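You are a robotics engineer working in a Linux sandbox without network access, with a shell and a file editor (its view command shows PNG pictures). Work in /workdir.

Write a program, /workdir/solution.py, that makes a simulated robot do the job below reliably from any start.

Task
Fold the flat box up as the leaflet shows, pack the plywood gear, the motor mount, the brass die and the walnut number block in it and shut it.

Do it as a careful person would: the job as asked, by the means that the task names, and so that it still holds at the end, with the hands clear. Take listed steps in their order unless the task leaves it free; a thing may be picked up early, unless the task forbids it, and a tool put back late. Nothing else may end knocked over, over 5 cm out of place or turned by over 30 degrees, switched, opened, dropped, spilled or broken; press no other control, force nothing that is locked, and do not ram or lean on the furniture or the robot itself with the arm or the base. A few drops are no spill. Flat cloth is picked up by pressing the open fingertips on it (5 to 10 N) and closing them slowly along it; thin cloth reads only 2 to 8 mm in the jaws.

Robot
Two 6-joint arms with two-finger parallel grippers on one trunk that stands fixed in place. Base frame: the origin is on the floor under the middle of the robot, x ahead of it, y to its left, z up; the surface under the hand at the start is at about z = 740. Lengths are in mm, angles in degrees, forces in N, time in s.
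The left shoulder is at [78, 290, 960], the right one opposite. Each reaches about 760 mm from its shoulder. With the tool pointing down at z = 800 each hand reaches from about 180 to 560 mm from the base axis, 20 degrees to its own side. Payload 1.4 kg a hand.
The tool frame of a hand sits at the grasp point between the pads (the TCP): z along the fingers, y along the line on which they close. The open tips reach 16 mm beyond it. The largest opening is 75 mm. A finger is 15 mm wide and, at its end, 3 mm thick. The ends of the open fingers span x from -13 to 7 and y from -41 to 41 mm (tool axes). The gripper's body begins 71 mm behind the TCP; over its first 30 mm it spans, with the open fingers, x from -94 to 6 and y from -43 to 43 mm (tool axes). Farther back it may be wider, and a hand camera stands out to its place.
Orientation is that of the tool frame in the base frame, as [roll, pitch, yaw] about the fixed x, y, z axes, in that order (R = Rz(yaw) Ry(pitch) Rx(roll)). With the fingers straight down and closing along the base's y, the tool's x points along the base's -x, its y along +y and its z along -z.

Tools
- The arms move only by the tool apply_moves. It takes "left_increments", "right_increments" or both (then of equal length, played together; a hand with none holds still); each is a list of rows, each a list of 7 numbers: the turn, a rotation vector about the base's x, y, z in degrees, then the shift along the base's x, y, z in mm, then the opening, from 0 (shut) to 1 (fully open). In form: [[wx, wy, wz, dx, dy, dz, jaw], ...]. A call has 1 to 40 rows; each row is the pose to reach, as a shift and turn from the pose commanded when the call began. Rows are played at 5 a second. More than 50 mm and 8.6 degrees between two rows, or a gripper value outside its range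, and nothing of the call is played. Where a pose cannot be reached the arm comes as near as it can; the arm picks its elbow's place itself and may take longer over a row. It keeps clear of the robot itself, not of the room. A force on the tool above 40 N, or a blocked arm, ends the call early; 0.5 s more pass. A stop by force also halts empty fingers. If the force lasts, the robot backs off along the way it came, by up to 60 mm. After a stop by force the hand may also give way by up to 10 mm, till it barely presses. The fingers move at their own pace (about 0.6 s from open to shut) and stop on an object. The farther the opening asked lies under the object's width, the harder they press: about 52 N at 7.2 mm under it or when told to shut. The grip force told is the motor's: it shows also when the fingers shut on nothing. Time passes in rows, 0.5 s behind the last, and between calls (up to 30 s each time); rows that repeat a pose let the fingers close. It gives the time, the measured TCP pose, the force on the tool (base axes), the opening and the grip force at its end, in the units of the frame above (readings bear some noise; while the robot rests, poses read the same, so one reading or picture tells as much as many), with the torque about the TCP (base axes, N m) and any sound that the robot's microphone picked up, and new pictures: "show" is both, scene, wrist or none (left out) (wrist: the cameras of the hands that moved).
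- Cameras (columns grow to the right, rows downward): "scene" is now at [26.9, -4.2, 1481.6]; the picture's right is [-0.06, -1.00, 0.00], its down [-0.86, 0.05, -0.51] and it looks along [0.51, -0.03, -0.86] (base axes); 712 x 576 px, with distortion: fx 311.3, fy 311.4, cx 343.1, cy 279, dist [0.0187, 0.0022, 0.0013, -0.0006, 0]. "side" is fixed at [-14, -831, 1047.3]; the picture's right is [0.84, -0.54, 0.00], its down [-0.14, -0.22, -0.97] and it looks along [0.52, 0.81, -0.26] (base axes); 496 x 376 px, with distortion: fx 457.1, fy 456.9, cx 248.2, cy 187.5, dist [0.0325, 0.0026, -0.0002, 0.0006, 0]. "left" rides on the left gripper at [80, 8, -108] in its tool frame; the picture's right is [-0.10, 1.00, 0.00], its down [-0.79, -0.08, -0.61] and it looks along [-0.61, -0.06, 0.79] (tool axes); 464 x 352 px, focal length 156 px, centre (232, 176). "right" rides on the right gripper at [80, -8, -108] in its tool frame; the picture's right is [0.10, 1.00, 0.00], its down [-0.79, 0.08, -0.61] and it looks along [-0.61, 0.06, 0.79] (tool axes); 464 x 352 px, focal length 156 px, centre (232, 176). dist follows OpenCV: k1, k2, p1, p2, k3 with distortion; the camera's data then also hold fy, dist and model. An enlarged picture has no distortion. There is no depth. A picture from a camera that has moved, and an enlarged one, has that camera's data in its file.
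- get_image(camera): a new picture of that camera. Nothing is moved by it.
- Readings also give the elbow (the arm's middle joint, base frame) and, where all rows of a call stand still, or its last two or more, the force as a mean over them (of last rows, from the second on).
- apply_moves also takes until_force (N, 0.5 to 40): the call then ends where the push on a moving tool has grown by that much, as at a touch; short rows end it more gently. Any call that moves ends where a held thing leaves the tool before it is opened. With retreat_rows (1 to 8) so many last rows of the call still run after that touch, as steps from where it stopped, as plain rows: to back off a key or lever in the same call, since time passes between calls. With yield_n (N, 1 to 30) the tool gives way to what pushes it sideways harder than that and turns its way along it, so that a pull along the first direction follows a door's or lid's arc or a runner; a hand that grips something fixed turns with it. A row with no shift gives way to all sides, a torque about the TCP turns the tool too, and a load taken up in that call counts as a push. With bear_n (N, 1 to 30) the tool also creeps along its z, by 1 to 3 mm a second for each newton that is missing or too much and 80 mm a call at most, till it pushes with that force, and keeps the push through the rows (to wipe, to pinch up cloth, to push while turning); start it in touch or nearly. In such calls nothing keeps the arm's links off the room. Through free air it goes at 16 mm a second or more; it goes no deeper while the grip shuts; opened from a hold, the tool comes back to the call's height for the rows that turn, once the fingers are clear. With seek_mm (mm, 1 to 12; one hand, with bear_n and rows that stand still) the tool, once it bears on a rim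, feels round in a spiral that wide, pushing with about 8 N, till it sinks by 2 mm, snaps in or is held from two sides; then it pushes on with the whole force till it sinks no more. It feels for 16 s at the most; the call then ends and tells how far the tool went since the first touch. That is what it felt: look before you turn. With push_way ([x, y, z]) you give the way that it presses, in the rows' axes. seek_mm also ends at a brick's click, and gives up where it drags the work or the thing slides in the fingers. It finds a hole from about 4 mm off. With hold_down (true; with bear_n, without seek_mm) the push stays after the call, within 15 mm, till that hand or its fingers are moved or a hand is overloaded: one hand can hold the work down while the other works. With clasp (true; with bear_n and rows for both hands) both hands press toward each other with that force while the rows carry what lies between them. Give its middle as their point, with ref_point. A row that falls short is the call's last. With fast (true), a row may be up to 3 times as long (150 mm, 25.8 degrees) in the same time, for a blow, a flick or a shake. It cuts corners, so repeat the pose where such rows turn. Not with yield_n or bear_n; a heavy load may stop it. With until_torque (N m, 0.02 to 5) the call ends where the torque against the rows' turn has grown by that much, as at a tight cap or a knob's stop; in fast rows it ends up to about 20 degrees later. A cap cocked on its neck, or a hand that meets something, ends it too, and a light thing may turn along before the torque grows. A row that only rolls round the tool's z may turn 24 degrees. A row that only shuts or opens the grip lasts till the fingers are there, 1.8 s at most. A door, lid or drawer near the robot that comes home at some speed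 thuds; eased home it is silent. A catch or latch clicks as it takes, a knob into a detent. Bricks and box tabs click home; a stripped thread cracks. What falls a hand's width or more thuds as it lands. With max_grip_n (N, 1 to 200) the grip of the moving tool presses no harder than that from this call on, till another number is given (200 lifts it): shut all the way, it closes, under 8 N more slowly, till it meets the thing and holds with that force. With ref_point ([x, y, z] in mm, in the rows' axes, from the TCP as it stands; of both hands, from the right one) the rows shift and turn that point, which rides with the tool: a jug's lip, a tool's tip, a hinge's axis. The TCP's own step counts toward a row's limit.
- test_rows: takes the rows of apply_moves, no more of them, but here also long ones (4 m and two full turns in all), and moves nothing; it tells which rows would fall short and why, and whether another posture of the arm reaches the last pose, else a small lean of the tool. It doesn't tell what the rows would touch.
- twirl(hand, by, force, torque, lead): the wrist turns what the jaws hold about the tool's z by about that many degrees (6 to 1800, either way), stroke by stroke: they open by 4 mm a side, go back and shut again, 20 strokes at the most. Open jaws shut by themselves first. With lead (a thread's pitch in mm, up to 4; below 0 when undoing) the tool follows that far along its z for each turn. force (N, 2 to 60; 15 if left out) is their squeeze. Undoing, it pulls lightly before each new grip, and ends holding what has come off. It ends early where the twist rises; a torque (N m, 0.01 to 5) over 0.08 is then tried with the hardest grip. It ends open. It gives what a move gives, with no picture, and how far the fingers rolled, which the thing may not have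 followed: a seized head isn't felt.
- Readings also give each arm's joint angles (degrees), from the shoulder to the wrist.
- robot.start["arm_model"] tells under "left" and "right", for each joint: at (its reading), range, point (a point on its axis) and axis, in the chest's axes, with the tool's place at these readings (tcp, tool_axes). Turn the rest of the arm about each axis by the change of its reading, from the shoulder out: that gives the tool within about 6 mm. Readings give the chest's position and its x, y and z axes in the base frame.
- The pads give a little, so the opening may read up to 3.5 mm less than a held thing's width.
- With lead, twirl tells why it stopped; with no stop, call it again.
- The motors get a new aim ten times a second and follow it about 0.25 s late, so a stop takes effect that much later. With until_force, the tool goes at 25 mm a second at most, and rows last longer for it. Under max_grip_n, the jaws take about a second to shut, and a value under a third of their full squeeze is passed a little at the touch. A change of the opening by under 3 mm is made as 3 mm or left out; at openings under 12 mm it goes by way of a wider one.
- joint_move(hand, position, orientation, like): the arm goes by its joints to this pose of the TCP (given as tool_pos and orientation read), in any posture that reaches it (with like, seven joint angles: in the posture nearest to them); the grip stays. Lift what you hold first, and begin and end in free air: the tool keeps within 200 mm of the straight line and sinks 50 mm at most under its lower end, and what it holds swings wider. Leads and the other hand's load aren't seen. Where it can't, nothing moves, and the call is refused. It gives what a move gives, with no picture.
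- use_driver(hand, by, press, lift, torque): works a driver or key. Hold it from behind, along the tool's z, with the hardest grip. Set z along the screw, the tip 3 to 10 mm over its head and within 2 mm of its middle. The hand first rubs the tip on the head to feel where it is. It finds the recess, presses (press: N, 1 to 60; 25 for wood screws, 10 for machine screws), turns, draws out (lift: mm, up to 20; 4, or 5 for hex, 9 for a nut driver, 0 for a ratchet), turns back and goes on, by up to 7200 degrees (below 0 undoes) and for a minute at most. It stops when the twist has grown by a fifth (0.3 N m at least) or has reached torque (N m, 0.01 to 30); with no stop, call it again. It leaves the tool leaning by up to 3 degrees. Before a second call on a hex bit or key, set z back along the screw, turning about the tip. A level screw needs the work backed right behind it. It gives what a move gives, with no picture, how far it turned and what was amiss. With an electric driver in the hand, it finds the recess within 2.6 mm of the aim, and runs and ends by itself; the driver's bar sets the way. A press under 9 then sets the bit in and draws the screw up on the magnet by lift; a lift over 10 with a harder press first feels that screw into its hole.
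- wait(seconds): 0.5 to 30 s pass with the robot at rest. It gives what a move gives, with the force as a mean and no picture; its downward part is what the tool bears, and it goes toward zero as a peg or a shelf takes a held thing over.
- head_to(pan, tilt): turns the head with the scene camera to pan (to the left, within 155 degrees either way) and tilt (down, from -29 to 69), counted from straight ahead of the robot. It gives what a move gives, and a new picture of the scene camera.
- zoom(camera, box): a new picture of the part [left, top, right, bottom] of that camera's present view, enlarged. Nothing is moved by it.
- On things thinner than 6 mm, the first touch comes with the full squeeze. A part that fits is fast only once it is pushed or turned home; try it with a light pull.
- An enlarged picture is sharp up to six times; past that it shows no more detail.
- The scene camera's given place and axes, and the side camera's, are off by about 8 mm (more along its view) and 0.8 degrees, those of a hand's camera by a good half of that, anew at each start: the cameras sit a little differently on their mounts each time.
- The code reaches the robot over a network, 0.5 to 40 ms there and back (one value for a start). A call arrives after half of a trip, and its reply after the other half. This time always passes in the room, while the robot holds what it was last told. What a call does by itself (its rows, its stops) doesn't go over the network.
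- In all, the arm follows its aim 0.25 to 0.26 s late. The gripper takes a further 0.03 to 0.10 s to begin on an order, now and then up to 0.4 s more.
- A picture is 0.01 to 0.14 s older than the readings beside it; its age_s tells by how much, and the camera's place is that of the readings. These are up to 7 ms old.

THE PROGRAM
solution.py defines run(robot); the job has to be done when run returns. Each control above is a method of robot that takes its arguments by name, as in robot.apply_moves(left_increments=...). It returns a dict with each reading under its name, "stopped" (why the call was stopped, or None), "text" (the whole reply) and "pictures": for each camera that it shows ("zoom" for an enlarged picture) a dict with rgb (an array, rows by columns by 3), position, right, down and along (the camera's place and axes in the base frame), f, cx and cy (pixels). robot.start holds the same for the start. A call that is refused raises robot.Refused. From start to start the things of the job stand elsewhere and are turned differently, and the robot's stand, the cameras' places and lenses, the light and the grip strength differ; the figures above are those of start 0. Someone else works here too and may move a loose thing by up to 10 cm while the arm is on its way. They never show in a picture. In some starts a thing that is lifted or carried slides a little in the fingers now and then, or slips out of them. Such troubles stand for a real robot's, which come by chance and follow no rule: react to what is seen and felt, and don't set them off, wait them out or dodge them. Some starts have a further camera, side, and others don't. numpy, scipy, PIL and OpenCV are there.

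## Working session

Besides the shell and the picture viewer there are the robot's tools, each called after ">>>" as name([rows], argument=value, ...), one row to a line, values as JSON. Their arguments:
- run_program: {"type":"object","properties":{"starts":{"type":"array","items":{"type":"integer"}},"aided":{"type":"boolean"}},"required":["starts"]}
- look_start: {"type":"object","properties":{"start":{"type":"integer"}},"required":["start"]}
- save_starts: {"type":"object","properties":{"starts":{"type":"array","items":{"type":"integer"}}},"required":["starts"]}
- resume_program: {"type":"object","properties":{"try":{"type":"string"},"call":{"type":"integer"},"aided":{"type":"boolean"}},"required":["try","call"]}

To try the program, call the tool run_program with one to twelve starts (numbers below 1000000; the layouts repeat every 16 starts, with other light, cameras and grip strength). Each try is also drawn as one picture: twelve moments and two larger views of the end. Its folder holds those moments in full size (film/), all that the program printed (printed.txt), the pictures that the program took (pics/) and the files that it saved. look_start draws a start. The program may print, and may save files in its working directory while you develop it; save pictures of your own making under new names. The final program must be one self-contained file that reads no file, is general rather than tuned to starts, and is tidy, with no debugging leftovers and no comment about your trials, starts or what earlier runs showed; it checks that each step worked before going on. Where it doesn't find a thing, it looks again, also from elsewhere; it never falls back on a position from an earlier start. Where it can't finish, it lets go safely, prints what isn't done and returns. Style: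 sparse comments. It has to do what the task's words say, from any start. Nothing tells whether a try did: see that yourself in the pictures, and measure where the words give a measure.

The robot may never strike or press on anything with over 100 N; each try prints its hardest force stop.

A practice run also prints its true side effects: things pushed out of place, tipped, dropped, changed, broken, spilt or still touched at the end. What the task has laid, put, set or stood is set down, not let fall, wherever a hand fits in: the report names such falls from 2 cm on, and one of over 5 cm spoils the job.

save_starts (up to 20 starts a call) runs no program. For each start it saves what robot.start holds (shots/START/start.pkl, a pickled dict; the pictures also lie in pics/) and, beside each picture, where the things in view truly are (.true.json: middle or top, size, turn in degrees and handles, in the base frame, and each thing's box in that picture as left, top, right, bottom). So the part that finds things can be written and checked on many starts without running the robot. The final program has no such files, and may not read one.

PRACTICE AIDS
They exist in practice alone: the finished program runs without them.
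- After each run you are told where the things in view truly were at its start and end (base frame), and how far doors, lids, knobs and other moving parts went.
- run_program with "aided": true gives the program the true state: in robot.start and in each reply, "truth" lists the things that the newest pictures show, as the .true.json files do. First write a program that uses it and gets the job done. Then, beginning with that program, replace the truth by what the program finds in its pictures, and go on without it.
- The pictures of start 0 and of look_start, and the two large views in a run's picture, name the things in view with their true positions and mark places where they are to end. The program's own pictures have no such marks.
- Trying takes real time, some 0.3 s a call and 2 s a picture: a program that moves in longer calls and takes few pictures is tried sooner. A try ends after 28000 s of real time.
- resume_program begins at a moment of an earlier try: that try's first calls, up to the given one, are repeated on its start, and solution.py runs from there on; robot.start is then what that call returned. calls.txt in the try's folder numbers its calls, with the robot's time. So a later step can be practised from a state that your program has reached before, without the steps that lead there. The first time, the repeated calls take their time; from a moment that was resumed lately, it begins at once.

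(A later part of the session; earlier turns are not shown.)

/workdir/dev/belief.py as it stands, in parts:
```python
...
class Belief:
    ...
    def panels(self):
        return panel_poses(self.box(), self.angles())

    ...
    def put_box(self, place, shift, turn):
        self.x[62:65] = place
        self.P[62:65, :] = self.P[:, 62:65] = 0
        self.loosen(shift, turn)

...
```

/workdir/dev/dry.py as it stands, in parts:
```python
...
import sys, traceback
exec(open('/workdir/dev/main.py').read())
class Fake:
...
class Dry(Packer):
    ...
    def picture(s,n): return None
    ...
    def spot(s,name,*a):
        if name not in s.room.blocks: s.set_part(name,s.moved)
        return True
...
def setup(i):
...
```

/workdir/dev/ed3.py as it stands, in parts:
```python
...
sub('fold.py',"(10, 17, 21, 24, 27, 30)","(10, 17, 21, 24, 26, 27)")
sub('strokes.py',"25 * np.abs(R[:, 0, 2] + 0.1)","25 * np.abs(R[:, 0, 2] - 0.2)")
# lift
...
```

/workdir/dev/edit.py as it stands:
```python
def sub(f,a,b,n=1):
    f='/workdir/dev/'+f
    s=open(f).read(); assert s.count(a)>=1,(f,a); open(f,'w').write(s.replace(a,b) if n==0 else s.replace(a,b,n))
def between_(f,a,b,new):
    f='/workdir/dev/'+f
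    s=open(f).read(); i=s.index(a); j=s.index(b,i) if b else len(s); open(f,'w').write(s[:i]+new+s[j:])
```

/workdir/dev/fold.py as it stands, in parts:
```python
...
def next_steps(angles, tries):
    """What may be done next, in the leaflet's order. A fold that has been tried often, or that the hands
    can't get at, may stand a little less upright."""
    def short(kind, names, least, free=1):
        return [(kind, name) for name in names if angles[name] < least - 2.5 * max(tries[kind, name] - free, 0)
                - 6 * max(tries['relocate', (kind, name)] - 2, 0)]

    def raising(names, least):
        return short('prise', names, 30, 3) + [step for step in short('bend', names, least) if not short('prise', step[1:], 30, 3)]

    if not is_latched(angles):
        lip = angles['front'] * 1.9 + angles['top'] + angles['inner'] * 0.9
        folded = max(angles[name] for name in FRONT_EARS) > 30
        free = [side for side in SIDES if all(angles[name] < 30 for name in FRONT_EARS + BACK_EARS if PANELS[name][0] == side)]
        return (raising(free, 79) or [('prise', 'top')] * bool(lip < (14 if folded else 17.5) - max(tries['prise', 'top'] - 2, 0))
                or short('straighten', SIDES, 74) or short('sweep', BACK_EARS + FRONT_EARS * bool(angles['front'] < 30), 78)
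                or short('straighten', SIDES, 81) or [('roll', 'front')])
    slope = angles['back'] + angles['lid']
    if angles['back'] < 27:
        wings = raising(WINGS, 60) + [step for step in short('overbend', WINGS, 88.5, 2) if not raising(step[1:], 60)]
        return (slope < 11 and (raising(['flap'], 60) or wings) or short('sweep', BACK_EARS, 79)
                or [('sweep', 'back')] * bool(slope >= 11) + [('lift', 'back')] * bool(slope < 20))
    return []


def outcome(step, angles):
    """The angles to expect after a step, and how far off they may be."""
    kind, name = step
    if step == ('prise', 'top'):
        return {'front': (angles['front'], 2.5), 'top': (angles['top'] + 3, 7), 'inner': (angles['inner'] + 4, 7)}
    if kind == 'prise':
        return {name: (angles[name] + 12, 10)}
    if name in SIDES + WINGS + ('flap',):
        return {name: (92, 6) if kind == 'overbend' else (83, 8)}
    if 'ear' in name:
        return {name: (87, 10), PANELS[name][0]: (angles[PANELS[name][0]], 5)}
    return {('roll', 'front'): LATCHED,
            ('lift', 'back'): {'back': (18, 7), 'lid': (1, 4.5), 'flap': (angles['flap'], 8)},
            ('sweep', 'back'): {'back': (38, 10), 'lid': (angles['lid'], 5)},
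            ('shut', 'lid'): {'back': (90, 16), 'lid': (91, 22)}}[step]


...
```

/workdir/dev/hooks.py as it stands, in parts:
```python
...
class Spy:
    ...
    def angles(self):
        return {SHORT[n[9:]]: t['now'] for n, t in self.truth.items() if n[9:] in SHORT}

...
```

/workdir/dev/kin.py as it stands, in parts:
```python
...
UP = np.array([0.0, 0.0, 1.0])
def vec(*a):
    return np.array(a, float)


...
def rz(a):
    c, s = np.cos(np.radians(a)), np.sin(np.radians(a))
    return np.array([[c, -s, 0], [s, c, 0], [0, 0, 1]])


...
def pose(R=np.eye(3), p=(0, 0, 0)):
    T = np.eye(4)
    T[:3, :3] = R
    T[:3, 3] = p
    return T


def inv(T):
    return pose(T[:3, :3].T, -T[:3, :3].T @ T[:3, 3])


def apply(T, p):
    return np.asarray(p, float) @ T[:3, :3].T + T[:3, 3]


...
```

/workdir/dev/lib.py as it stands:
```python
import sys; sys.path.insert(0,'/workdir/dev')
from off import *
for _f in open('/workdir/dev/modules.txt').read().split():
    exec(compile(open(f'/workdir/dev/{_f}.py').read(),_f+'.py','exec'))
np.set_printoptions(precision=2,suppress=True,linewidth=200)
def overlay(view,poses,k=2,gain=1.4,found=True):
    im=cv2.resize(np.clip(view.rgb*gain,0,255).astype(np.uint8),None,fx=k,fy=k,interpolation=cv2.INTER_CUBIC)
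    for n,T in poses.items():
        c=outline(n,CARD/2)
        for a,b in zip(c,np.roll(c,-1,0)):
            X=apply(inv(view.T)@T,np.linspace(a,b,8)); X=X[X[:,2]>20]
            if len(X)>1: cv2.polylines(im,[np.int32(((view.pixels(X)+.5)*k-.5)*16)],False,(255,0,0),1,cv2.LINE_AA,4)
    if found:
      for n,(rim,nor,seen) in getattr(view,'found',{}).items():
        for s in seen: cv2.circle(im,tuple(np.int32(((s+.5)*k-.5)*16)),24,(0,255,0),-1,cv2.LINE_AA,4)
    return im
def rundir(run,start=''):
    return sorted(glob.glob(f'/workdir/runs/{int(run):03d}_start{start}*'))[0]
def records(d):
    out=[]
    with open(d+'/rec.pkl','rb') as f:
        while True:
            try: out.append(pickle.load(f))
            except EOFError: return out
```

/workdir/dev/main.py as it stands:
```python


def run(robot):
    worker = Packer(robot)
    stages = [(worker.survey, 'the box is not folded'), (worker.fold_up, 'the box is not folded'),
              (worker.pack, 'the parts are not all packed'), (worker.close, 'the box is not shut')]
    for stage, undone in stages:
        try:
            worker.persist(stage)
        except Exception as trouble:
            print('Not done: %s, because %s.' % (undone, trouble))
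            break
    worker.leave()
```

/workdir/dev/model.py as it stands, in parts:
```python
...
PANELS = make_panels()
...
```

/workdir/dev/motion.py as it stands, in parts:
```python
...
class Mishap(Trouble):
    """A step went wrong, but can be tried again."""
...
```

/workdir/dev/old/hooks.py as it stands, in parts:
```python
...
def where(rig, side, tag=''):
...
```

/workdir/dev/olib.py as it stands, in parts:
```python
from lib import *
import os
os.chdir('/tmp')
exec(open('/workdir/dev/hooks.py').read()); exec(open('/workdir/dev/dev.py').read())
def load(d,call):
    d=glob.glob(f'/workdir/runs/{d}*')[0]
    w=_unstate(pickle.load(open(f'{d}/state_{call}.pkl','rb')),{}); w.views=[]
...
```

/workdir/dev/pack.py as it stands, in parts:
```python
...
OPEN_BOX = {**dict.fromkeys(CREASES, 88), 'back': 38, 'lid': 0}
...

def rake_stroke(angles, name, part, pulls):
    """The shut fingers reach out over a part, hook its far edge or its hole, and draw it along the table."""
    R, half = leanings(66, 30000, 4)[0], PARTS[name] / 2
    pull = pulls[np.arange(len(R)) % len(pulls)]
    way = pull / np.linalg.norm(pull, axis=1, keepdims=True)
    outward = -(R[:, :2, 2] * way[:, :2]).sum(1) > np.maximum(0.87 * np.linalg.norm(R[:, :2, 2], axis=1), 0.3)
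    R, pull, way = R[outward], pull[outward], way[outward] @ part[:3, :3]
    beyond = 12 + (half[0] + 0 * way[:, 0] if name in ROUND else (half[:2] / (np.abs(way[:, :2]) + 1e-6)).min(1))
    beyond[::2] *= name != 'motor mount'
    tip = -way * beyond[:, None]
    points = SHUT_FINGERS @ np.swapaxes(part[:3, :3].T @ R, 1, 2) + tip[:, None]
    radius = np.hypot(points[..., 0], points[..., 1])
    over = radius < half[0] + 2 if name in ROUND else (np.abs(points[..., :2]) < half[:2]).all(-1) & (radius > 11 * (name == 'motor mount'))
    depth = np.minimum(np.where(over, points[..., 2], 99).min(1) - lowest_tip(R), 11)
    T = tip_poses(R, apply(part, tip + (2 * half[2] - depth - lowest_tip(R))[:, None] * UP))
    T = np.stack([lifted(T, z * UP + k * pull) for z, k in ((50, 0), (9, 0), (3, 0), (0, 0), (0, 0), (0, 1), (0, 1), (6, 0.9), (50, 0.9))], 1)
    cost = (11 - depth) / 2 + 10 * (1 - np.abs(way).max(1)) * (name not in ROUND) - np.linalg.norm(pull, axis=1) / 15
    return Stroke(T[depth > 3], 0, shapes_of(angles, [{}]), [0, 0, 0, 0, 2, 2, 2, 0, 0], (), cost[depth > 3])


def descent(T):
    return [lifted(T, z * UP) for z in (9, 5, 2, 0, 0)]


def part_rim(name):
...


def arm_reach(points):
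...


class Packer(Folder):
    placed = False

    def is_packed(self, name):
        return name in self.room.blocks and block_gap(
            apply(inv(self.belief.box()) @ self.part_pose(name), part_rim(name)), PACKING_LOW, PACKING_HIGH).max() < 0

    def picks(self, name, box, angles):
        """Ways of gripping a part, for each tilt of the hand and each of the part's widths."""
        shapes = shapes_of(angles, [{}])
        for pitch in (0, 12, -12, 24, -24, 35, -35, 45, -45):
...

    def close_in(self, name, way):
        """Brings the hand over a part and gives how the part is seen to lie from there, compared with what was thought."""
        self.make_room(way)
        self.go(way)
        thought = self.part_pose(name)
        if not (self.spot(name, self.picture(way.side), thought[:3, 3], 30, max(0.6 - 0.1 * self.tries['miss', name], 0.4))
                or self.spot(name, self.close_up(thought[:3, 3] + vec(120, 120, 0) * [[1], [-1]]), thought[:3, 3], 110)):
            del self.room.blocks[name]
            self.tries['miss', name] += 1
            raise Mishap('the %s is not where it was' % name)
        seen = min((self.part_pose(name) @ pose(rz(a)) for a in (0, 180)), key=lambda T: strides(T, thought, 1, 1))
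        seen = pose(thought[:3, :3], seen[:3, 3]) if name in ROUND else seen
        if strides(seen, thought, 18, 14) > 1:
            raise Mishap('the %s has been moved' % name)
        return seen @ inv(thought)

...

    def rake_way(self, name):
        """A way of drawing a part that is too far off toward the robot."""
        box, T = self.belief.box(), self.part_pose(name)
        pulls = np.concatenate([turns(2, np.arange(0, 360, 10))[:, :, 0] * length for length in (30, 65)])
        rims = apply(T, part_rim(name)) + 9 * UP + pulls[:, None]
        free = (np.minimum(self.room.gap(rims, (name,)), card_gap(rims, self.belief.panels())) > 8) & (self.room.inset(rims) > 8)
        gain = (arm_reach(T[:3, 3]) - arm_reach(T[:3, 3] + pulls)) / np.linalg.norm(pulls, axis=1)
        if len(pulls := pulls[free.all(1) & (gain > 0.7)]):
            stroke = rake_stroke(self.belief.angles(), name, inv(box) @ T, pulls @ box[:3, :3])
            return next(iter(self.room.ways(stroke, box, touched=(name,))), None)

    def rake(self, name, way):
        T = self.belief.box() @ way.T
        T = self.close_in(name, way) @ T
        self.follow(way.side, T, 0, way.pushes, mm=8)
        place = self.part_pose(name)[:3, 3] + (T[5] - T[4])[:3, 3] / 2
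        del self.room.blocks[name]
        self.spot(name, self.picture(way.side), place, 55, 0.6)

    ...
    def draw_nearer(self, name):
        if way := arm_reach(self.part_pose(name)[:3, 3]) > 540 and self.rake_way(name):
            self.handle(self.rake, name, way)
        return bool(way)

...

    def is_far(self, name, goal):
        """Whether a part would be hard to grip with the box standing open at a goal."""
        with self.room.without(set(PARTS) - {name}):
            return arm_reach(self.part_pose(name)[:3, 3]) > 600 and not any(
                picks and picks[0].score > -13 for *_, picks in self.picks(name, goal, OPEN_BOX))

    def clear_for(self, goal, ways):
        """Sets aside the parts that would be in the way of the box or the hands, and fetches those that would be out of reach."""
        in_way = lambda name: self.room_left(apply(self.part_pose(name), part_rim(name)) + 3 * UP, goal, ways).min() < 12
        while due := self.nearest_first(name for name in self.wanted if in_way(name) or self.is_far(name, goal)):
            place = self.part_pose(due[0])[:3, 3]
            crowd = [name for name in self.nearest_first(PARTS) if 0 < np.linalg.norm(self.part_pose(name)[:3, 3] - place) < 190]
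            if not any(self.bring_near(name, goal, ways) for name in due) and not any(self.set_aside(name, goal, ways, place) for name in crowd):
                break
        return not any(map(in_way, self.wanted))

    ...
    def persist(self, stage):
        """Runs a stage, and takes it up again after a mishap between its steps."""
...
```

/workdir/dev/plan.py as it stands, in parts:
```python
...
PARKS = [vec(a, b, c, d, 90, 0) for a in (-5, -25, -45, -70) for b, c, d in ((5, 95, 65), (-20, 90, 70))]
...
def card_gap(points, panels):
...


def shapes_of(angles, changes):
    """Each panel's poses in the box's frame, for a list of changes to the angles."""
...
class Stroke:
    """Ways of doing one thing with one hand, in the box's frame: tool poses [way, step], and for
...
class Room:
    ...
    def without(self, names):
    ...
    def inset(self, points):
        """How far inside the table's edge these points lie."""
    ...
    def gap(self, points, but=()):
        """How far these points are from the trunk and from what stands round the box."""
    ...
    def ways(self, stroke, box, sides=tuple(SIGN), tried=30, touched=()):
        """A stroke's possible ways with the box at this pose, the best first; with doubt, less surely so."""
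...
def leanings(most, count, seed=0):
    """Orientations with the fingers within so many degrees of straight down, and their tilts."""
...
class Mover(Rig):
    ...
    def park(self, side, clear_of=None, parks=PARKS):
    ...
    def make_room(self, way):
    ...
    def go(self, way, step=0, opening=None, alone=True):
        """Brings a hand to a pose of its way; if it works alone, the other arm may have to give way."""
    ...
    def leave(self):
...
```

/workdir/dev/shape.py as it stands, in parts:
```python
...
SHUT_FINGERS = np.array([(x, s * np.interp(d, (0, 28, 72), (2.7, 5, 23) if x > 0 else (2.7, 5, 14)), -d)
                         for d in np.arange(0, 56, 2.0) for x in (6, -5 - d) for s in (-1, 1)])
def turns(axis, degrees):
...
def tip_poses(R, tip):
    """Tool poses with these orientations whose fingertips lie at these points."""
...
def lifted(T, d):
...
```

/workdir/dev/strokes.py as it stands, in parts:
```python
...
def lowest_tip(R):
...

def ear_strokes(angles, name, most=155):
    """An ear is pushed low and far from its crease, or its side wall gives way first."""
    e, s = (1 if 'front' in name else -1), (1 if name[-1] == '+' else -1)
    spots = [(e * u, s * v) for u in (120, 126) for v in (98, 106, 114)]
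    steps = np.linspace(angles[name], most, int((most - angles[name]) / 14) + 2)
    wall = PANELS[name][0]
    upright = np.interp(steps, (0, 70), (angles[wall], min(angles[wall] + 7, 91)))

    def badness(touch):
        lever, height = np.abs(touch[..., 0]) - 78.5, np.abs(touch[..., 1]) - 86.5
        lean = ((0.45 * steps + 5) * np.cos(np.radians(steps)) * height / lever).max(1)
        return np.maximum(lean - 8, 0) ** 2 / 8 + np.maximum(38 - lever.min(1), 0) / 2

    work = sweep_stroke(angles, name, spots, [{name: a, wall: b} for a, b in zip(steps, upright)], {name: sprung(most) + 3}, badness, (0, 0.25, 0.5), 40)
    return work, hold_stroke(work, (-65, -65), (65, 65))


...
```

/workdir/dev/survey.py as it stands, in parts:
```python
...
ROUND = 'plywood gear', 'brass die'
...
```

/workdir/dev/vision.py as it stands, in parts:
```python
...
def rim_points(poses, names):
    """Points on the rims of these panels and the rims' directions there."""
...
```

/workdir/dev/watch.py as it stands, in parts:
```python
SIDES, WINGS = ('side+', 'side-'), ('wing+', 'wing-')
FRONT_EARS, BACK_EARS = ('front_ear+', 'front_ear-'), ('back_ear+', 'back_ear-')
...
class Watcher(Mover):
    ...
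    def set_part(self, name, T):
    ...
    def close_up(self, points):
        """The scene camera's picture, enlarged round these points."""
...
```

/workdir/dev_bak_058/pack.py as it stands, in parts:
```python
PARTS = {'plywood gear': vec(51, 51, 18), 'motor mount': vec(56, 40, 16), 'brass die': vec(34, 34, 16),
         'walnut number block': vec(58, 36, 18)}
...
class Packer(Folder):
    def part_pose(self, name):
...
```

```bash
cd /workdir/dev; cat > /tmp/ed.py <<'EOF'
import sys; sys.path.insert(0,'/workdir/dev')
from edit import *
# ears
sub('fold.py',"""                or short('straighten', SIDES, 74) or short('sweep', BACK_EARS + FRONT_EARS * bool(angles['front'] < 30), 78)
""","""                or short('straighten', SIDES, 74)
                or short('sweep', BACK_EARS, 84) + short('sweep', FRONT_EARS, 78) * bool(angles['front'] < 30)
""")
sub('fold.py',"or short('sweep', BACK_EARS, 79)\n","or short('sweep', BACK_EARS, 82 + 4 * tries['sweep', 'back'], 2)\n")
sub('fold.py',"""    if 'ear' in name:
        return [ear_strokes(angles, name)]
""","""    if 'ear' in name:  # the back wall jams under an ear that stands out over its crease
        return (ear_strokes(angles, name, most + 6 * bool(tried)) for most in ((165, 157) if name in BACK_EARS else (155,)))
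""")
sub('strokes.py',"def ear_strokes(angles, name, most=155):","def ear_strokes(angles, name, most):")
# close_in
between_('pack.py','    def close_in(self','        seen = min(','''    def close_in(self, name, way):
        """Brings the hand over a part and gives how the part is seen to lie from there, compared with what was thought.
        A part that has been found again where it was last missed is only hidden."""
        self.make_room(way)
        self.go(way)
        thought = self.part_pose(name)
        place = thought[:3, 3]
        if not (self.spot(name, self.picture(way.side), place, 30, 0.55) or np.linalg.norm(place - self.missed) < 12
                or self.spot(name, self.close_up(place + vec(120, 120, 0) * [[1], [-1]]), place, 110)):
            del self.room.blocks[name]
            self.missed = place
            raise Mishap('the %s is not where it was' % name)
        self.missed = UP
''')
sub('pack.py',"    placed = False\n","    placed, missed = False, UP\n")
between_('pack.py','def rake_stroke','def descent','''def rake_stroke(angles, name, part, pulls, costs, hooked):
    """The shut fingers reach out over a part, hook its far edge or its hole or else press on its top, and draw it along the table."""
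    R, half = leanings(66, 30000, 4)[0], PARTS[name] / 2
    pull, cost = np.resize(pulls, (len(R), 3)), np.resize(costs, len(R))
    way = pull / np.linalg.norm(pull, axis=1, keepdims=True)
    outward = -(R[:, :2, 2] * way[:, :2]).sum(1) > np.maximum((0.87 if hooked else 0.5) * np.linalg.norm(R[:, :2, 2], axis=1), 0.3)
    R, pull, cost, way = R[outward], pull[outward], cost[outward], way[outward] @ part[:3, :3]
    beyond = 12 + (half[0] + 0 * way[:, 0] if name in ROUND else (half[:2] / (np.abs(way[:, :2]) + 1e-6)).min(1))
    beyond[::2] *= name != 'motor mount'
    tip = -way * beyond[:, None] * hooked
    points = SHUT_FINGERS @ np.swapaxes(part[:3, :3].T @ R, 1, 2) + tip[:, None]
    radius = np.hypot(points[..., 0], points[..., 1])
    over = radius < half[0] + 2 if name in ROUND else (np.abs(points[..., :2]) < half[:2]).all(-1) & (radius > 11 * (name == 'motor mount'))
    depth = np.minimum(np.where(over, points[..., 2], 99).min(1) - lowest_tip(R), 11)
    T = tip_poses(R, apply(part, tip + (2 * half[2] - depth - lowest_tip(R))[:, None] * UP))
    T = np.stack([lifted(T, z * UP + k * pull) for z, k in ((50, 0), (9, 0), (3, 0), (0, 0), (0, 0), (0, 1), (0, 1), (6, 0.9), (50, 0.9))], 1)
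    cost += (11 - depth) / 2 + 10 * (1 - np.abs(way).max(1)) * (name not in ROUND)
    keep = (depth > 3) | (not hooked)
    return Stroke(T[keep], 0, shapes_of(angles, [{}]), vec(0, 0, 0, 0, 1, 1, 1, 0, 0) * (2 if hooked else 9), (), cost[keep])


''')
between_('pack.py','    def rake_way(self','    def rake(self','''    def awkwardness(self, name, places):
        """How much too far off, or too close to other things, a part would lie at these places."""
        wanting = (arm_reach(places) - 520, 1.5 * (105 - self.room.gap(places + 160 * UP)),
                   70 - card_gap(places + 30 * UP, self.belief.panels()), (50 - self.room.gap(places + 9 * UP, (name,))) / 2)
        return np.maximum(wanting, 0).sum(0)

    def rake_way(self, name):
        """A way of drawing a part to where it is easier to grip."""
        box, T = self.belief.box(), self.part_pose(name)
        pulls = np.concatenate([turns(2, np.arange(0, 360, 10))[:, :, 0] * length for length in (30, 65)])
        rims = apply(T, part_rim(name)) + 9 * UP + pulls[:, None] * vec(0, 0.5, 1)[:, None, None, None]
        gaps = np.minimum(np.minimum(self.room.gap(rims, (name,)), card_gap(rims, self.belief.panels())), self.room.inset(rims)).min(2)
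        gain = self.awkwardness(name, T[:3, 3]) - self.awkwardness(name, T[:3, 3] + pulls)
        good = (gaps[1:] > np.minimum(gaps[0], 8)).all(0) & (gain > 0.4 * np.linalg.norm(pulls, axis=1))
        for hooked in (True, False) * bool(good.any()):
            stroke = rake_stroke(self.belief.angles(), name, inv(box) @ T, pulls[good] @ box[:3, :3], -gain[good] / 8, hooked)
            if ways := self.room.ways(stroke, box, tried=90, touched=(name,)):
                return ways[0]

''')
sub('pack.py',"if way := arm_reach(self.part_pose(name)[:3, 3]) > 540 and self.rake_way(name):","if way := self.rake_way(name):")
between_('pack.py','    def is_far(self','    def clear_for','''    def is_awkward(self, name, goal):
        """Whether a part would be hard to grip with the box standing open at a goal."""
        with self.room.without(set(PARTS) - {name}):
            return not any(picks and picks[0].score > -13 for *_, picks in self.picks(name, goal, OPEN_BOX))

''')
sub('pack.py',"self.is_far(name, goal)","self.is_awkward(name, goal)")
EOF
python3 /tmp/ed.py; sed -n 80,120p dry.py; cat > t8.py <<'EOF'
from olib import *
import sys
for d,c in zip(sys.argv[1::2],sys.argv[2::2]):
    w=load(d,int(c)); w.__class__=Packer
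    for name in PARTS:
        if name in w.room.blocks and not w.is_packed(name):
            t=time.time(); way=w.rake_way(name); B=w.belief.box()
            print(d,name,w.part_pose(name)[:2,3],'awk',w.awkwardness(name,w.part_pose(name)[:3,3]),way and (way.side,way.score,(B@way.T[5]-B@way.T[4])[:3,3],way.pushes[4],(B@way.T[4])[:3,2]),'%.1fs'%(time.time()-t))
EOF
export OMP_NUM_THREADS=1 OPENBLAS_NUM_THREADS=1; python3 t8.py 078_start60 604 078_start60 599 078_start57 696 078_start39 116 078_start48 46
```

```text
    if c: w.room.blocks['thing']=pose(rz(c[2]),(*c[:2],TABLE_Z)),vec(-55,-23,0),vec(55,23,28)
    return w
VERB=0
if __name__=='__main__':
    VERB='v' in sys.argv
    for i in [int(a) for a in sys.argv[1:] if a.isdigit()]:
        t0=time.time(); w=setup(i); print('==',i,w.belief['box'].round(),flush=True)
        try:
            for side in ('left','right'): assert w.park(side,parks=PARKS[::-1])
            w.fold_up(); w.pack(); w.close(); w.leave()
        except Trouble as e: print('   TROUBLE',e)
        except Exception: print(traceback.format_exc()[-600:])
        print('  ',' '.join(w.notes)); print('   robot %.0f s, %d calls, cpu %.0f s'%(w.robot.t,w.robot.calls,time.time()-t0),flush=True)
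078_start60 motor mount [588.1 266.9] awk 130.00174912710736 ('left', np.float64(23.01183622560047), array([-65.,   0.,   0.]), array([-0., -0., -2.]), array([ 0.5,  0.2, -0.8])) 2.3s
078_start60 motor mount [636. 226.] awk 193.69298038878424 ('left', np.float64(23.62363293998215), array([-65.,   0.,   0.]), array([-0., -0., -2.]), array([ 0.7, -0.1, -0.7])) 1.7s
078_start57 walnut number block [ 506. -265.] awk 24.240667860692373 None 0.0sTraceback (most recent call last):
  File "/workdir/dev/t8.py", line 4, in <module>
    w=load(d,int(c)); w.__class__=Packer
  File "/workdir/dev/olib.py", line 7, in load
    w=_unstate(pickle.load(open(f'{d}/state_{call}.pkl','rb')),{}); w.views=[]
                           ~~~~^^^^^^^^^^^^^^^^^^^^^^^^^^^^^^
FileNotFoundError: [Errno 2] No such file or directory: '/workdir/runs/078_start39/state_116.pkl'
```

```bash
cd /workdir/dev; python3 - <<'EOF'
from edit import *
sub('pack.py',"70 - card_gap(places + 30 * UP, self.belief.panels())","90 - card_gap(places + 70 * UP, self.belief.panels())")
EOF
export OMP_NUM_THREADS=1 OPENBLAS_NUM_THREADS=1; python3 t8.py 078_start57 696 078_start48 46; cat > t9.py <<'EOF'
from dry import *
for i in range(16):
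    w=setup(i); T,lo,hi=w.room.table; F=T@pose(p=(lo[0],hi[1],0))   # near left corner
    f=lambda p:'%4.0f,%4.0f'%tuple(apply(inv(F),np.r_[p[:2],740])[:2])
    h=np.degrees(np.arctan2(T[1,0],T[0,0]))
    print(i,'table %.0f'%h,'robot',f(vec(0,0)),'box',f(w.belief['box']),'%.0f'%(w.belief['box'][2]-h),'|',' | '.join(f(w.room.blocks[n][0][:3,3]) if n in w.room.blocks else '    -    ' for n in [*PARTS,'thing','leaflet']))
EOF
python3 t9.py
```

```text
078_start57 walnut number block [ 506. -265.] awk 59.32724116109907 ('right', np.float64(-3.816957476617599), array([19.3, 23. ,  0. ]), array([-0., -0., -9.]), array([ 0.1, -0.5, -0.9])) 9.8s
078_start48 plywood gear [689.  32.] awk 163.71412154496272 ('left', np.float64(11.509004839744083), array([-22.2,  61.1,   0. ]), array([-0., -0., -2.]), array([ 0.5, -0.6, -0.6])) 1.6s
078_start48 motor mount [764. -96.] awk 212.96111765904743 ('right', np.float64(6.989702331191979), array([-28.2,  10.3,   0. ]), array([-0., -0., -2.]), array([ 0.9,  0.1, -0.5])) 1.7s
078_start48 brass die [728. 151.] awk 164.41580928555413 ('left', np.float64(11.123592909040887), array([-64. , -11.3,   0. ]), array([-0., -0., -2.]), array([ 0.7,  0.1, -0.7])) 1.6s
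0 table -45 robot -141,-732 box  176,-529 113 |  338,-224 |  480,-266 |  285,-109 |  230,-293 |  120, -88 |  387,-764
1 table 0 robot -150,-585 box  158,-573 58 |  103,-274 |  209,-254 |  146, -59 |  232, -83 |  105,-150 |  429,-565
2 table -44 robot -148,-633 box  186,-590 114 |  192,-315 |  237,-201 |  213,-124 |  312,-145 |  111,-150 |  411,-564
3 table -44 robot -147,-585 box  240,-495 101 |   47,-320 |  132,-276 |  293,-237 |  207,-192 |  112,-152 |  440,-539
4 table -45 robot -198,-587 box  108,-521 95 |  323,-226 |  187,-202 |  356,-356 |  308, -82 |  107,-152 |  467,-585
5 table -45 robot -145,-686 box  228,-505 79 |  148,-261 |  206, -70 |  338,-124 |  193,-175 |  110,-151 |  405,-540
6 table -44 robot -142,-728 box  191,-580 80 |   89,-341 |  232,-127 |  117,-241 |  259,-264 |  118,-146 |  418,-600
7 table -44 robot -199,-584 box  226,-599 69 |  346,-138 |  256,-141 |  338,-328 |  303,-233 |  109,-151 |  452,-484
8 table 0 robot -145,-635 box  116,-573 -262 |  198,-259 |  406,-109 |  211, -67 |  389,-243 |  110,-150 |  431,-522
9 table -45 robot -199,-587 box  238,-560 106 |  259,-222 |   63,-310 |  232,-306 |  157,-275 |  104,-150 |  430,-582
10 table -44 robot -149,-631 box  202,-528 93 |  238,-235 |  371,-209 |  346,-307 |  280,-105 |  109,-148 |  435,-635
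11 table 0 robot -246,-429 box  208,-597 58 |  251,-147 |  305,-299 |   71,-330 |  341,-199 |  112,-147 |  398,-618
12 table -45 robot -143,-636 box  144,-552 94 |  230,-284 |  148, -14 |  297,-149 |   49,-290 |  108,-148 |  427,-674
13 table -45 robot -145,-736 box  187,-598 71 |  331,-364 |  252,-203 |  442,-323 |   65,-335 |  145,-121 |  399,-652
14 table -45 robot -191,-686 box  148,-565 78 |  196, -80 |  227,-315 |  123,-287 |  320,-188 |  117,-148 |  433,-538
15 table -45 robot -191,-686 box  180,-569 67 |  105,-259 |  303,-318 |  299,-248 |  244,-117 |  115,-150 |  421,-623
```

```bash
cd /workdir/dev; cat > stress.py <<'EOF'
"""Dry runs on random layouts."""
from dry import *
import dry, pickle
def random_setup(seed):
    rng=np.random.default_rng(seed); i=int(rng.integers(16))
    w=setup(i); T,lo,hi=w.room.table; F=T@pose(p=(lo[0],hi[1],0)); h=np.degrees(np.arctan2(T[1,0],T[0,0]))
    for n in list(w.room.blocks):
        if n in PARTS or n.startswith('thing '): del w.room.blocks[n]
    while True:
        p=apply(F,(rng.uniform(108,240),rng.uniform(-600,-495),0)); w.belief.put_box((*p[:2],h+rng.uniform(58,114)),0.1,0.1)
        rim=rim_points(w.belief.panels(),PANELS)[0][0]
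        if w.room.gap(rim+3*UP).min()>15 and w.room.inset(rim).min()>-5: break
    for n in PARTS:
        while True:
            p=apply(F,(rng.uniform(45,460),rng.uniform(-365,-55),0))
            if w.room.gap(p+5*UP)>50 and card_gap(p,w.belief.panels())>45 and arm_reach(p)<715: break
        w.set_part(n,pose(rz(rng.uniform(0,360)),p))
    return i,w
if __name__=='__main__':
    dry.VERB='v' in sys.argv
    for seed in [int(a) for a in sys.argv[1:] if a.isdigit()]:
        t0=time.time(); i,w=random_setup(seed); print('==',seed,'room',i,w.belief['box'].round(),[tuple(w.part_pose(n)[:2,3].round().astype(int).tolist()) for n in PARTS],flush=True)
        try:
            for side in ('left','right'): assert w.park(side,parks=PARKS[::-1])
            for stage in (w.fold_up,w.pack,w.close): w.persist(stage)
            w.leave()
        except Trouble as e:
            print('   TROUBLE',e); pickle.dump((w.belief.x,w.room.blocks,w.room.table,w.tries),open('/tmp/stress_%d.pkl'%seed,'wb'))
        except Exception: print('   CRASH',traceback.format_exc()[-600:])
        print('  ',' '.join(w.notes)); print('   robot %.0f s, %d calls, cpu %.0f s'%(w.robot.t,w.robot.calls,time.time()-t0),flush=True)
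EOF
export OMP_NUM_THREADS=1 OPENBLAS_NUM_THREADS=1
nohup python3 stress.py $(seq 100 2 130) > /tmp/s1.txt 2>&1 &
nohup python3 stress.py $(seq 101 2 131) > /tmp/s2.txt 2>&1 &
sleep 560; cat /tmp/s1.txt /tmp/s2.txt | cut -c1-400
```

```text
== 100 room 12 [ 336. -202.   57.] [(626, 14), (725, -130), (689, 126), (510, 9)]
   places 67s [(85, 8), (82, 8), (82, 8), (81, 8)]
   ('none of', [('prise', 'wing+')]) 0s 355
   places 7s [(80, 6), (79, 6), (79, 6), (77, 6)]
   prR13 beR2 prR15 beR14 blockR7>(562,-154) rakedieL23 rakemountR17 CARRYR16(360,-60,74) prL-1 swR10 swR25 swL31 swL23 roL7 prR12 beR12 prR15 beR12 beR15 CARRYL16(400,-20,74) prR9 beR8 beR16 liR19 swR17 pkR6/13 pkL-3/11 mountR-7>(534,-112) pkR5/14 gearR-9>(548,-98) pkR7/9 shR27
   robot 623 s, 216 calls, cpu 102 s
== 102 room 7 [ 323. -220.   30.] [(631, -112), (710, 40), (636, -248), (590, -40)]
   places 101s [(175, 17), (172, 17), (85, 8), (56, 5)]
   prR13 beR4 prR15 beR14 rakemountL17 rakemountR16 CARRYR16(380,-140,80) prR-1 swR30 swR25 swL31 swL22 roL13 prR13 beR14 prR3 beR3 beR16 prR15 beR12 beR15 liR25 swR18 pkR7/9 pkR0/8 pkR3/-1 mountL-3>(366,28) pkR11/16 shR27
   robot 593 s, 194 calls, cpu 128 s
== 104 room 11 [404. -89. 100.] [(460, 268), (602, 325), (490, 182), (620, 243)]
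   places 26s [(171, 17), (169, 17), (168, 17), (168, 17)]
   ('none of', [('roll', 'front')]) 1s 211
   places 14s [(134, 12), (131, 12), (129, 12), (127, 12)]
   prR5 beR4 beR1 prR9 beR8 CARRYR16(400,-80,80) prL-4 swR31 swR26 swL31 swL22 CARRYR16(400,-100,80) roL8 prR16 beR14 prR13 beR8 beR16 prR16 beR13 beR16 liR25 swR16 pkL11/11 pkL10/11 pkL5/7 pkL-2/-5 shR27
   robot 555 s, 187 calls, cpu 61 s
== 106 room 8 [380.  50.  76.] [(270, 370), (454, 291), (356, 431), (364, 299)]
   places 23s [(179, 17), (174, 17), (173, 17), (172, 17)]
   prR7 beL4 beR3 prL9 beL8 blockL14>(450,392) prL1 swR31 swR26 swL31 swL23 roL6 prR15 beR8 prR0 beR3 beR16 prR16 beR14 beR16 liR11 swR19 pkL13/16 pkL14/16 pkL13/14 pkL12/13 shR27
   robot 566 s, 187 calls, cpu 46 s
== 108 room 0 [ 337. -133.   33.] [(727, 184), (689, 63), (538, 34), (522, 148)]
   places 30s [(178, 17), (178, 17), (178, 17), (176, 17)]
   prR14 beR4 prR15 beR14 blockL10>(506,238) dieR7>(562,-182) rakemountL19 mountL-9>(576,308) rakegearL17 CARRYR16(400,0,74) prL1 swR29 swR24 swL31 swL21 roL5 prR16 beR7 prR9 beR9 beR16 prR16 beR14 beR16 liR14 swR9 pkL10/16 pkR7/16 pkL9/12 pkL-5/-3 shR27
   robot 603 s, 209 calls, cpu 63 s
== 110 room 9 [ 306. -224.   41.] [(540, -116), (692, -77), (647, 21), (678, -230)]
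   ('none of', [('bend', 'side+')]) 0s 53
   places 88s [(101, 9), (101, 9), (100, 9), (100, 9)]
   ('none of', [('prise', 'wing+')]) 0s 358
   places 8s [(80, 6), (80, 6), (79, 6), (79, 6)]
   prR9 prR15 beR10 gearR8>(576,-196) rakemountR20 CARRYR16(360,-180,74) beR8 beR9 prR1 swR6 swR25 swL31 swL19 roL12 prR15 beR14 prR14 beR7 beR13 dieR-11>(548,-98) CARRYR16(400,-80,80) prR14 beR8 beR16 liR25 swR18 pkR7/13 pkR9/13 mountR-15>(562,-98) pkR2/13 blockR-9>(380,-406) pkR10/12 shR27
   robot 647 s, 220 calls, cpu 128 s
== 112 room 3 [ 318. -189.   42.] [(394, 62), (558, -157), (541, -10), (603, 23)]
   ('none of', [('bend', 'side+')]) 0s 53
== 101 room 4 [ 299. -201.   46.] [(617, 101), (632, -111), (717, -152), (576, 24)]
   ('none of', [('bend', 'side+')]) 0s 53
   places 35s [(190, 18), (190, 18), (189, 18), (189, 18)]
   prR9 prR15 beR8 mountR2>(590,-252) rakedieR18 CARRYR16(380,-140,86) beR7 beR7 prR-0 swR31 swR27 swL31 swL23 roL6 prR16 beR14 prR12 beR8 beR15 prR16 beR13 beR16 liR27 swR16 pkR6/13 pkL4/11 pkL4/-5 pkR-3/-3 shR27
   robot 597 s, 194 calls, cpu 60 s
== 103 room 8 [366.  46.  74.] [(465, 487), (372, 568), (236, 349), (573, 471)]
   places 23s [(174, 17), (173, 17), (172, 17), (171, 17)]
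   prR8 beL5 beR5 prL10 beL9 CARRYL16(400,-40,86) prL-2 swR31 swR22 swL31 swL23 roL5 prR16 beR13 prR10 beR8 beR15 prR16 beR14 beR16 liR24 swR19 pkL14/13 pkL8/11 pkL12/10 pkL4/9 shR27
   robot 591 s, 183 calls, cpu 45 s
== 105 room 4 [ 307. -311.   41.] [(490, -86), (622, -39), (445, -15), (721, -85)]
   ('none of', [('bend', 'side+')]) 0s 52
   places 36s [(190, 18), (190, 18), (189, 18), (189, 18)]
   prR10 prR15 beR7 dieR10>(576,-210) gearR10>(254,-644) mountR-1>(562,-126) rakeblockR10 rakeblockR17 CARRYR16(380,-140,86) beR7 beR6 prR-0 swR31 swR27 swL31 swL23 roL6 prR16 beR14 prR12 beR8 beR15 prR16 beR13 beR16 liR27 swR16 pkR13/16 pkR6/16 pkR3/13 pkR-4/-4 shR27
   robot 662 s, 214 calls, cpu 66 s
== 107 room 1 [321.  38.  99.] [(367, 527), (534, 291), (491, 523), (580, 383)]
   ('none of', [('prise', 'side+')]) 0s 38
   places 27s [(199, 19), (198, 19), (197, 19), (196, 19)]
   ('none of', [('prise', 'top')]) 0s 99
   places 23s [(176, 17), (174, 17), (173, 17), (171, 17)]
   prL13 beL13 CARRYR12(400,-40,80) prR8 beR4 beR3 prL-2 swR31 swR26 swL31 swL23 roL5 prR16 beR13 prR14 beR8 beR16 prR16 beR14 beR16 liR22 swR17 pkL8/9 pkL9/11 pkL9/7 pkL7/-1 shR27
   robot 540 s, 181 calls, cpu 71 s
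== 109 room 8 [364. 114.  77.] [(415, 580), (406, 476), (506, 517), (219, 357)]
   places 25s [(174, 17), (173, 17), (172, 17), (171, 17)]
   prL7 beL6 beL7 prL13 beL12 CARRYL16(400,-40,86) prL-2 swR31 swR22 swL31 swL23 roL5 prR16 beR13 prR10 beR8 beR15 prR16 beR14 beR16 liR24 swR19 pkL13/13 pkL3/9 pkL10/11 blockL10>(254,336) pkL8/4 shR27
   robot 596 s, 190 calls, cpu 47 s
== 111 room 7 [ 288. -290.   58.] [(459, 2), (649, 77), (668, -29), (693, -149)]
   ('none of', [('bend', 'side+')]) 0s 71
   places 115s [(189, 18), (187, 18), (100, 9), (70, 6)]
   prR2 prR14 beR8 beR4 gearR9>(562,-210) rakemountL23 rakeblockR17 CARRYR16(380,-140,80) beR7 beR7 prR-1 swR30 swR25 swL31 swL22 roL13 prR13 beR14 prR3 beR3 beR16 prR15 beR12 beR15 liR25 swR18 pkR7/16 pkL1/11 pkR-11/-3 blockR1>(548,-154) pkR6/10 shR27
   robot 646 s, 209 calls, cpu 153 s
== 113 room 4 [ 324. -194.   41.] [(644, -116), (620, -226), (621, 39), (563, -58)]
   places 38s [(177, 17), (176, 17), (175, 17), (175, 17)]
   prR13 beR4 prR15 beR14 CARRYR16(380,-140,86) prR-0 swR31 swR27 swL31 swL23 roL6 prR16 beR14 prR12 beR8 beR15 prR16 beR13 beR16 liR27 swR16 pkR2/12 pkR3/13 pkR1/1 pkR-8/-3 shR27
   robot 546 s, 179 calls, cpu 60 s
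== 115 room 10 [ 302. -173.   59.] [(351, 79), (661, -3), (729, -58), (641, 134)]
   ('none of', [('prise', 'side+')]) 0s 40
```

```bash
cd /workdir/dev; cat /tmp/s1.txt | tail -30; echo; cat /tmp/s2.txt | tail -30; pgrep -af stress.py; wc -l $(for m in $(cat modules.txt); do echo $m.py; done) main.py
```

```text
   robot 623 s, 216 calls, cpu 102 s
== 102 room 7 [ 323. -220.   30.] [(631, -112), (710, 40), (636, -248), (590, -40)]
   places 101s [(175, 17), (172, 17), (85, 8), (56, 5)]
   prR13 beR4 prR15 beR14 rakemountL17 rakemountR16 CARRYR16(380,-140,80) prR-1 swR30 swR25 swL31 swL22 roL13 prR13 beR14 prR3 beR3 beR16 prR15 beR12 beR15 liR25 swR18 pkR7/9 pkR0/8 pkR3/-1 mountL-3>(366,28) pkR11/16 shR27
   robot 593 s, 194 calls, cpu 128 s
== 104 room 11 [404. -89. 100.] [(460, 268), (602, 325), (490, 182), (620, 243)]
   places 26s [(171, 17), (169, 17), (168, 17), (168, 17)]
   ('none of', [('roll', 'front')]) 1s 211
   places 14s [(134, 12), (131, 12), (129, 12), (127, 12)]
   prR5 beR4 beR1 prR9 beR8 CARRYR16(400,-80,80) prL-4 swR31 swR26 swL31 swL22 CARRYR16(400,-100,80) roL8 prR16 beR14 prR13 beR8 beR16 prR16 beR13 beR16 liR25 swR16 pkL11/11 pkL10/11 pkL5/7 pkL-2/-5 shR27
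   robot 555 s, 187 calls, cpu 61 s
== 106 room 8 [380.  50.  76.] [(270, 370), (454, 291), (356, 431), (364, 299)]
   places 23s [(179, 17), (174, 17), (173, 17), (172, 17)]
   prR7 beL4 beR3 prL9 beL8 blockL14>(450,392) prL1 swR31 swR26 swL31 swL23 roL6 prR15 beR8 prR0 beR3 beR16 prR16 beR14 beR16 liR11 swR19 pkL13/16 pkL14/16 pkL13/14 pkL12/13 shR27
   robot 566 s, 187 calls, cpu 46 s
== 108 room 0 [ 337. -133.   33.] [(727, 184), (689, 63), (538, 34), (522, 148)]
   places 30s [(178, 17), (178, 17), (178, 17), (176, 17)]
   prR14 beR4 prR15 beR14 blockL10>(506,238) dieR7>(562,-182) rakemountL19 mountL-9>(576,308) rakegearL17 CARRYR16(400,0,74) prL1 swR29 swR24 swL31 swL21 roL5 prR16 beR7 prR9 beR9 beR16 prR16 beR14 beR16 liR14 swR9 pkL10/16 pkR7/16 pkL9/12 pkL-5/-3 shR27
   robot 603 s, 209 calls, cpu 63 s
== 110 room 9 [ 306. -224.   41.] [(540, -116), (692, -77), (647, 21), (678, -230)]
   ('none of', [('bend', 'side+')]) 0s 53
   places 88s [(101, 9), (101, 9), (100, 9), (100, 9)]
   ('none of', [('prise', 'wing+')]) 0s 358
   places 8s [(80, 6), (80, 6), (79, 6), (79, 6)]
   prR9 prR15 beR10 gearR8>(576,-196) rakemountR20 CARRYR16(360,-180,74) beR8 beR9 prR1 swR6 swR25 swL31 swL19 roL12 prR15 beR14 prR14 beR7 beR13 dieR-11>(548,-98) CARRYR16(400,-80,80) prR14 beR8 beR16 liR25 swR18 pkR7/13 pkR9/13 mountR-15>(562,-98) pkR2/13 blockR-9>(380,-406) pkR10/12 shR27
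   robot 647 s, 220 calls, cpu 128 s
== 112 room 3 [ 318. -189.   42.] [(394, 62), (558, -157), (541, -10), (603, 23)]
   ('none of', [('bend', 'side+')]) 0s 53
   places 40s [(98, 9), (96, 9), (95, 9), (92, 9)]
   ('none of', [('prise', 'top')]) 0s 120

   robot 591 s, 183 calls, cpu 45 s
== 105 room 4 [ 307. -311.   41.] [(490, -86), (622, -39), (445, -15), (721, -85)]
   ('none of', [('bend', 'side+')]) 0s 52
   places 36s [(190, 18), (190, 18), (189, 18), (189, 18)]
   prR10 prR15 beR7 dieR10>(576,-210) gearR10>(254,-644) mountR-1>(562,-126) rakeblockR10 rakeblockR17 CARRYR16(380,-140,86) beR7 beR6 prR-0 swR31 swR27 swL31 swL23 roL6 prR16 beR14 prR12 beR8 beR15 prR16 beR13 beR16 liR27 swR16 pkR13/16 pkR6/16 pkR3/13 pkR-4/-4 shR27
   robot 662 s, 214 calls, cpu 66 s
== 107 room 1 [321.  38.  99.] [(367, 527), (534, 291), (491, 523), (580, 383)]
   ('none of', [('prise', 'side+')]) 0s 38
   places 27s [(199, 19), (198, 19), (197, 19), (196, 19)]
   ('none of', [('prise', 'top')]) 0s 99
   places 23s [(176, 17), (174, 17), (173, 17), (171, 17)]
   prL13 beL13 CARRYR12(400,-40,80) prR8 beR4 beR3 prL-2 swR31 swR26 swL31 swL23 roL5 prR16 beR13 prR14 beR8 beR16 prR16 beR14 beR16 liR22 swR17 pkL8/9 pkL9/11 pkL9/7 pkL7/-1 shR27
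   robot 540 s, 181 calls, cpu 71 s
== 109 room 8 [364. 114.  77.] [(415, 580), (406, 476), (506, 517), (219, 357)]
   places 25s [(174, 17), (173, 17), (172, 17), (171, 17)]
   prL7 beL6 beL7 prL13 beL12 CARRYL16(400,-40,86) prL-2 swR31 swR22 swL31 swL23 roL5 prR16 beR13 prR10 beR8 beR15 prR16 beR14 beR16 liR24 swR19 pkL13/13 pkL3/9 pkL10/11 blockL10>(254,336) pkL8/4 shR27
   robot 596 s, 190 calls, cpu 47 s
== 111 room 7 [ 288. -290.   58.] [(459, 2), (649, 77), (668, -29), (693, -149)]
   ('none of', [('bend', 'side+')]) 0s 71
   places 115s [(189, 18), (187, 18), (100, 9), (70, 6)]
   prR2 prR14 beR8 beR4 gearR9>(562,-210) rakemountL23 rakeblockR17 CARRYR16(380,-140,80) beR7 beR7 prR-1 swR30 swR25 swL31 swL22 roL13 prR13 beR14 prR3 beR3 beR16 prR15 beR12 beR15 liR25 swR18 pkR7/16 pkL1/11 pkR-11/-3 blockR1>(548,-154) pkR6/10 shR27
   robot 646 s, 209 calls, cpu 153 s
== 113 room 4 [ 324. -194.   41.] [(644, -116), (620, -226), (621, 39), (563, -58)]
   places 38s [(177, 17), (176, 17), (175, 17), (175, 17)]
   prR13 beR4 prR15 beR14 CARRYR16(380,-140,86) prR-0 swR31 swR27 swL31 swL23 roL6 prR16 beR14 prR12 beR8 beR15 prR16 beR13 beR16 liR27 swR16 pkR2/12 pkR3/13 pkR1/1 pkR-8/-3 shR27
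   robot 546 s, 179 calls, cpu 60 s
== 115 room 10 [ 302. -173.   59.] [(351, 79), (661, -3), (729, -58), (641, 134)]
   ('none of', [('prise', 'side+')]) 0s 40
   places 59s [(197, 19), (195, 19), (194, 19), (108, 10)]
   ('none of', [('prise', 'top')]) 0s 144
   102 kin.py
   134 shape.py
    96 model.py
   208 vision.py
   128 survey.py
   124 belief.py
   199 motion.py
   280 plan.py
   270 watch.py
   268 strokes.py
   266 fold.py
   347 pack.py
    13 main.py
  2435 total
```

```bash
cd /workdir/dev; grep -c "^==" /tmp/s1.txt /tmp/s2.txt; grep -B3 "TROUBLE\|CRASH" /tmp/s?.txt; cat modules.txt; cat main.py r_all.py build.py
```

```text
/tmp/s1.txt:7
/tmp/s2.txt:8
kin shape model vision survey belief motion plan watch strokes fold pack


def run(robot):
    worker = Packer(robot)
    stages = [(worker.survey, 'the box is not folded'), (worker.fold_up, 'the box is not folded'),
              (worker.pack, 'the parts are not all packed'), (worker.close, 'the box is not shut')]
    for stage, undone in stages:
        try:
            worker.persist(stage)
        except Exception as trouble:
            print('Not done: %s, because %s.' % (undone, trouble))
            break
    worker.leave()
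def run(robot):
    staged(Logged(Spy(robot)))
import sys,glob,base64,zlib,os
# usage: build.py main.py [run call] ; build.py final
os.chdir('/workdir/dev')
src=''.join(open(m+'.py').read() for m in open('modules.txt').read().split())
if sys.argv[1]=='final':
    src+=open('main.py').read()
else:
    src+=open('hooks.py').read()+open('dev.py').read()
    src+='\nSAVES=[]\n'
    for run,call in zip(sys.argv[2::2],sys.argv[3::2]):
        d=glob.glob(f'/workdir/runs/{run}*')[0]
        src+=f"SAVES.append(({int(call)},{base64.b64encode(zlib.compress(open(f'{d}/state_{call}.pkl','rb').read()))!r}))\n"
    src+='\n\n'+open(sys.argv[1]).read()
    src+='''
_run=run
def run(robot):
    try: _run(robot)
    except Exception:
        log(traceback.format_exc()[-1200:]); print('exception')
'''
compile(src,'s','exec'); open('/workdir/solution.py','w').write(src)
```

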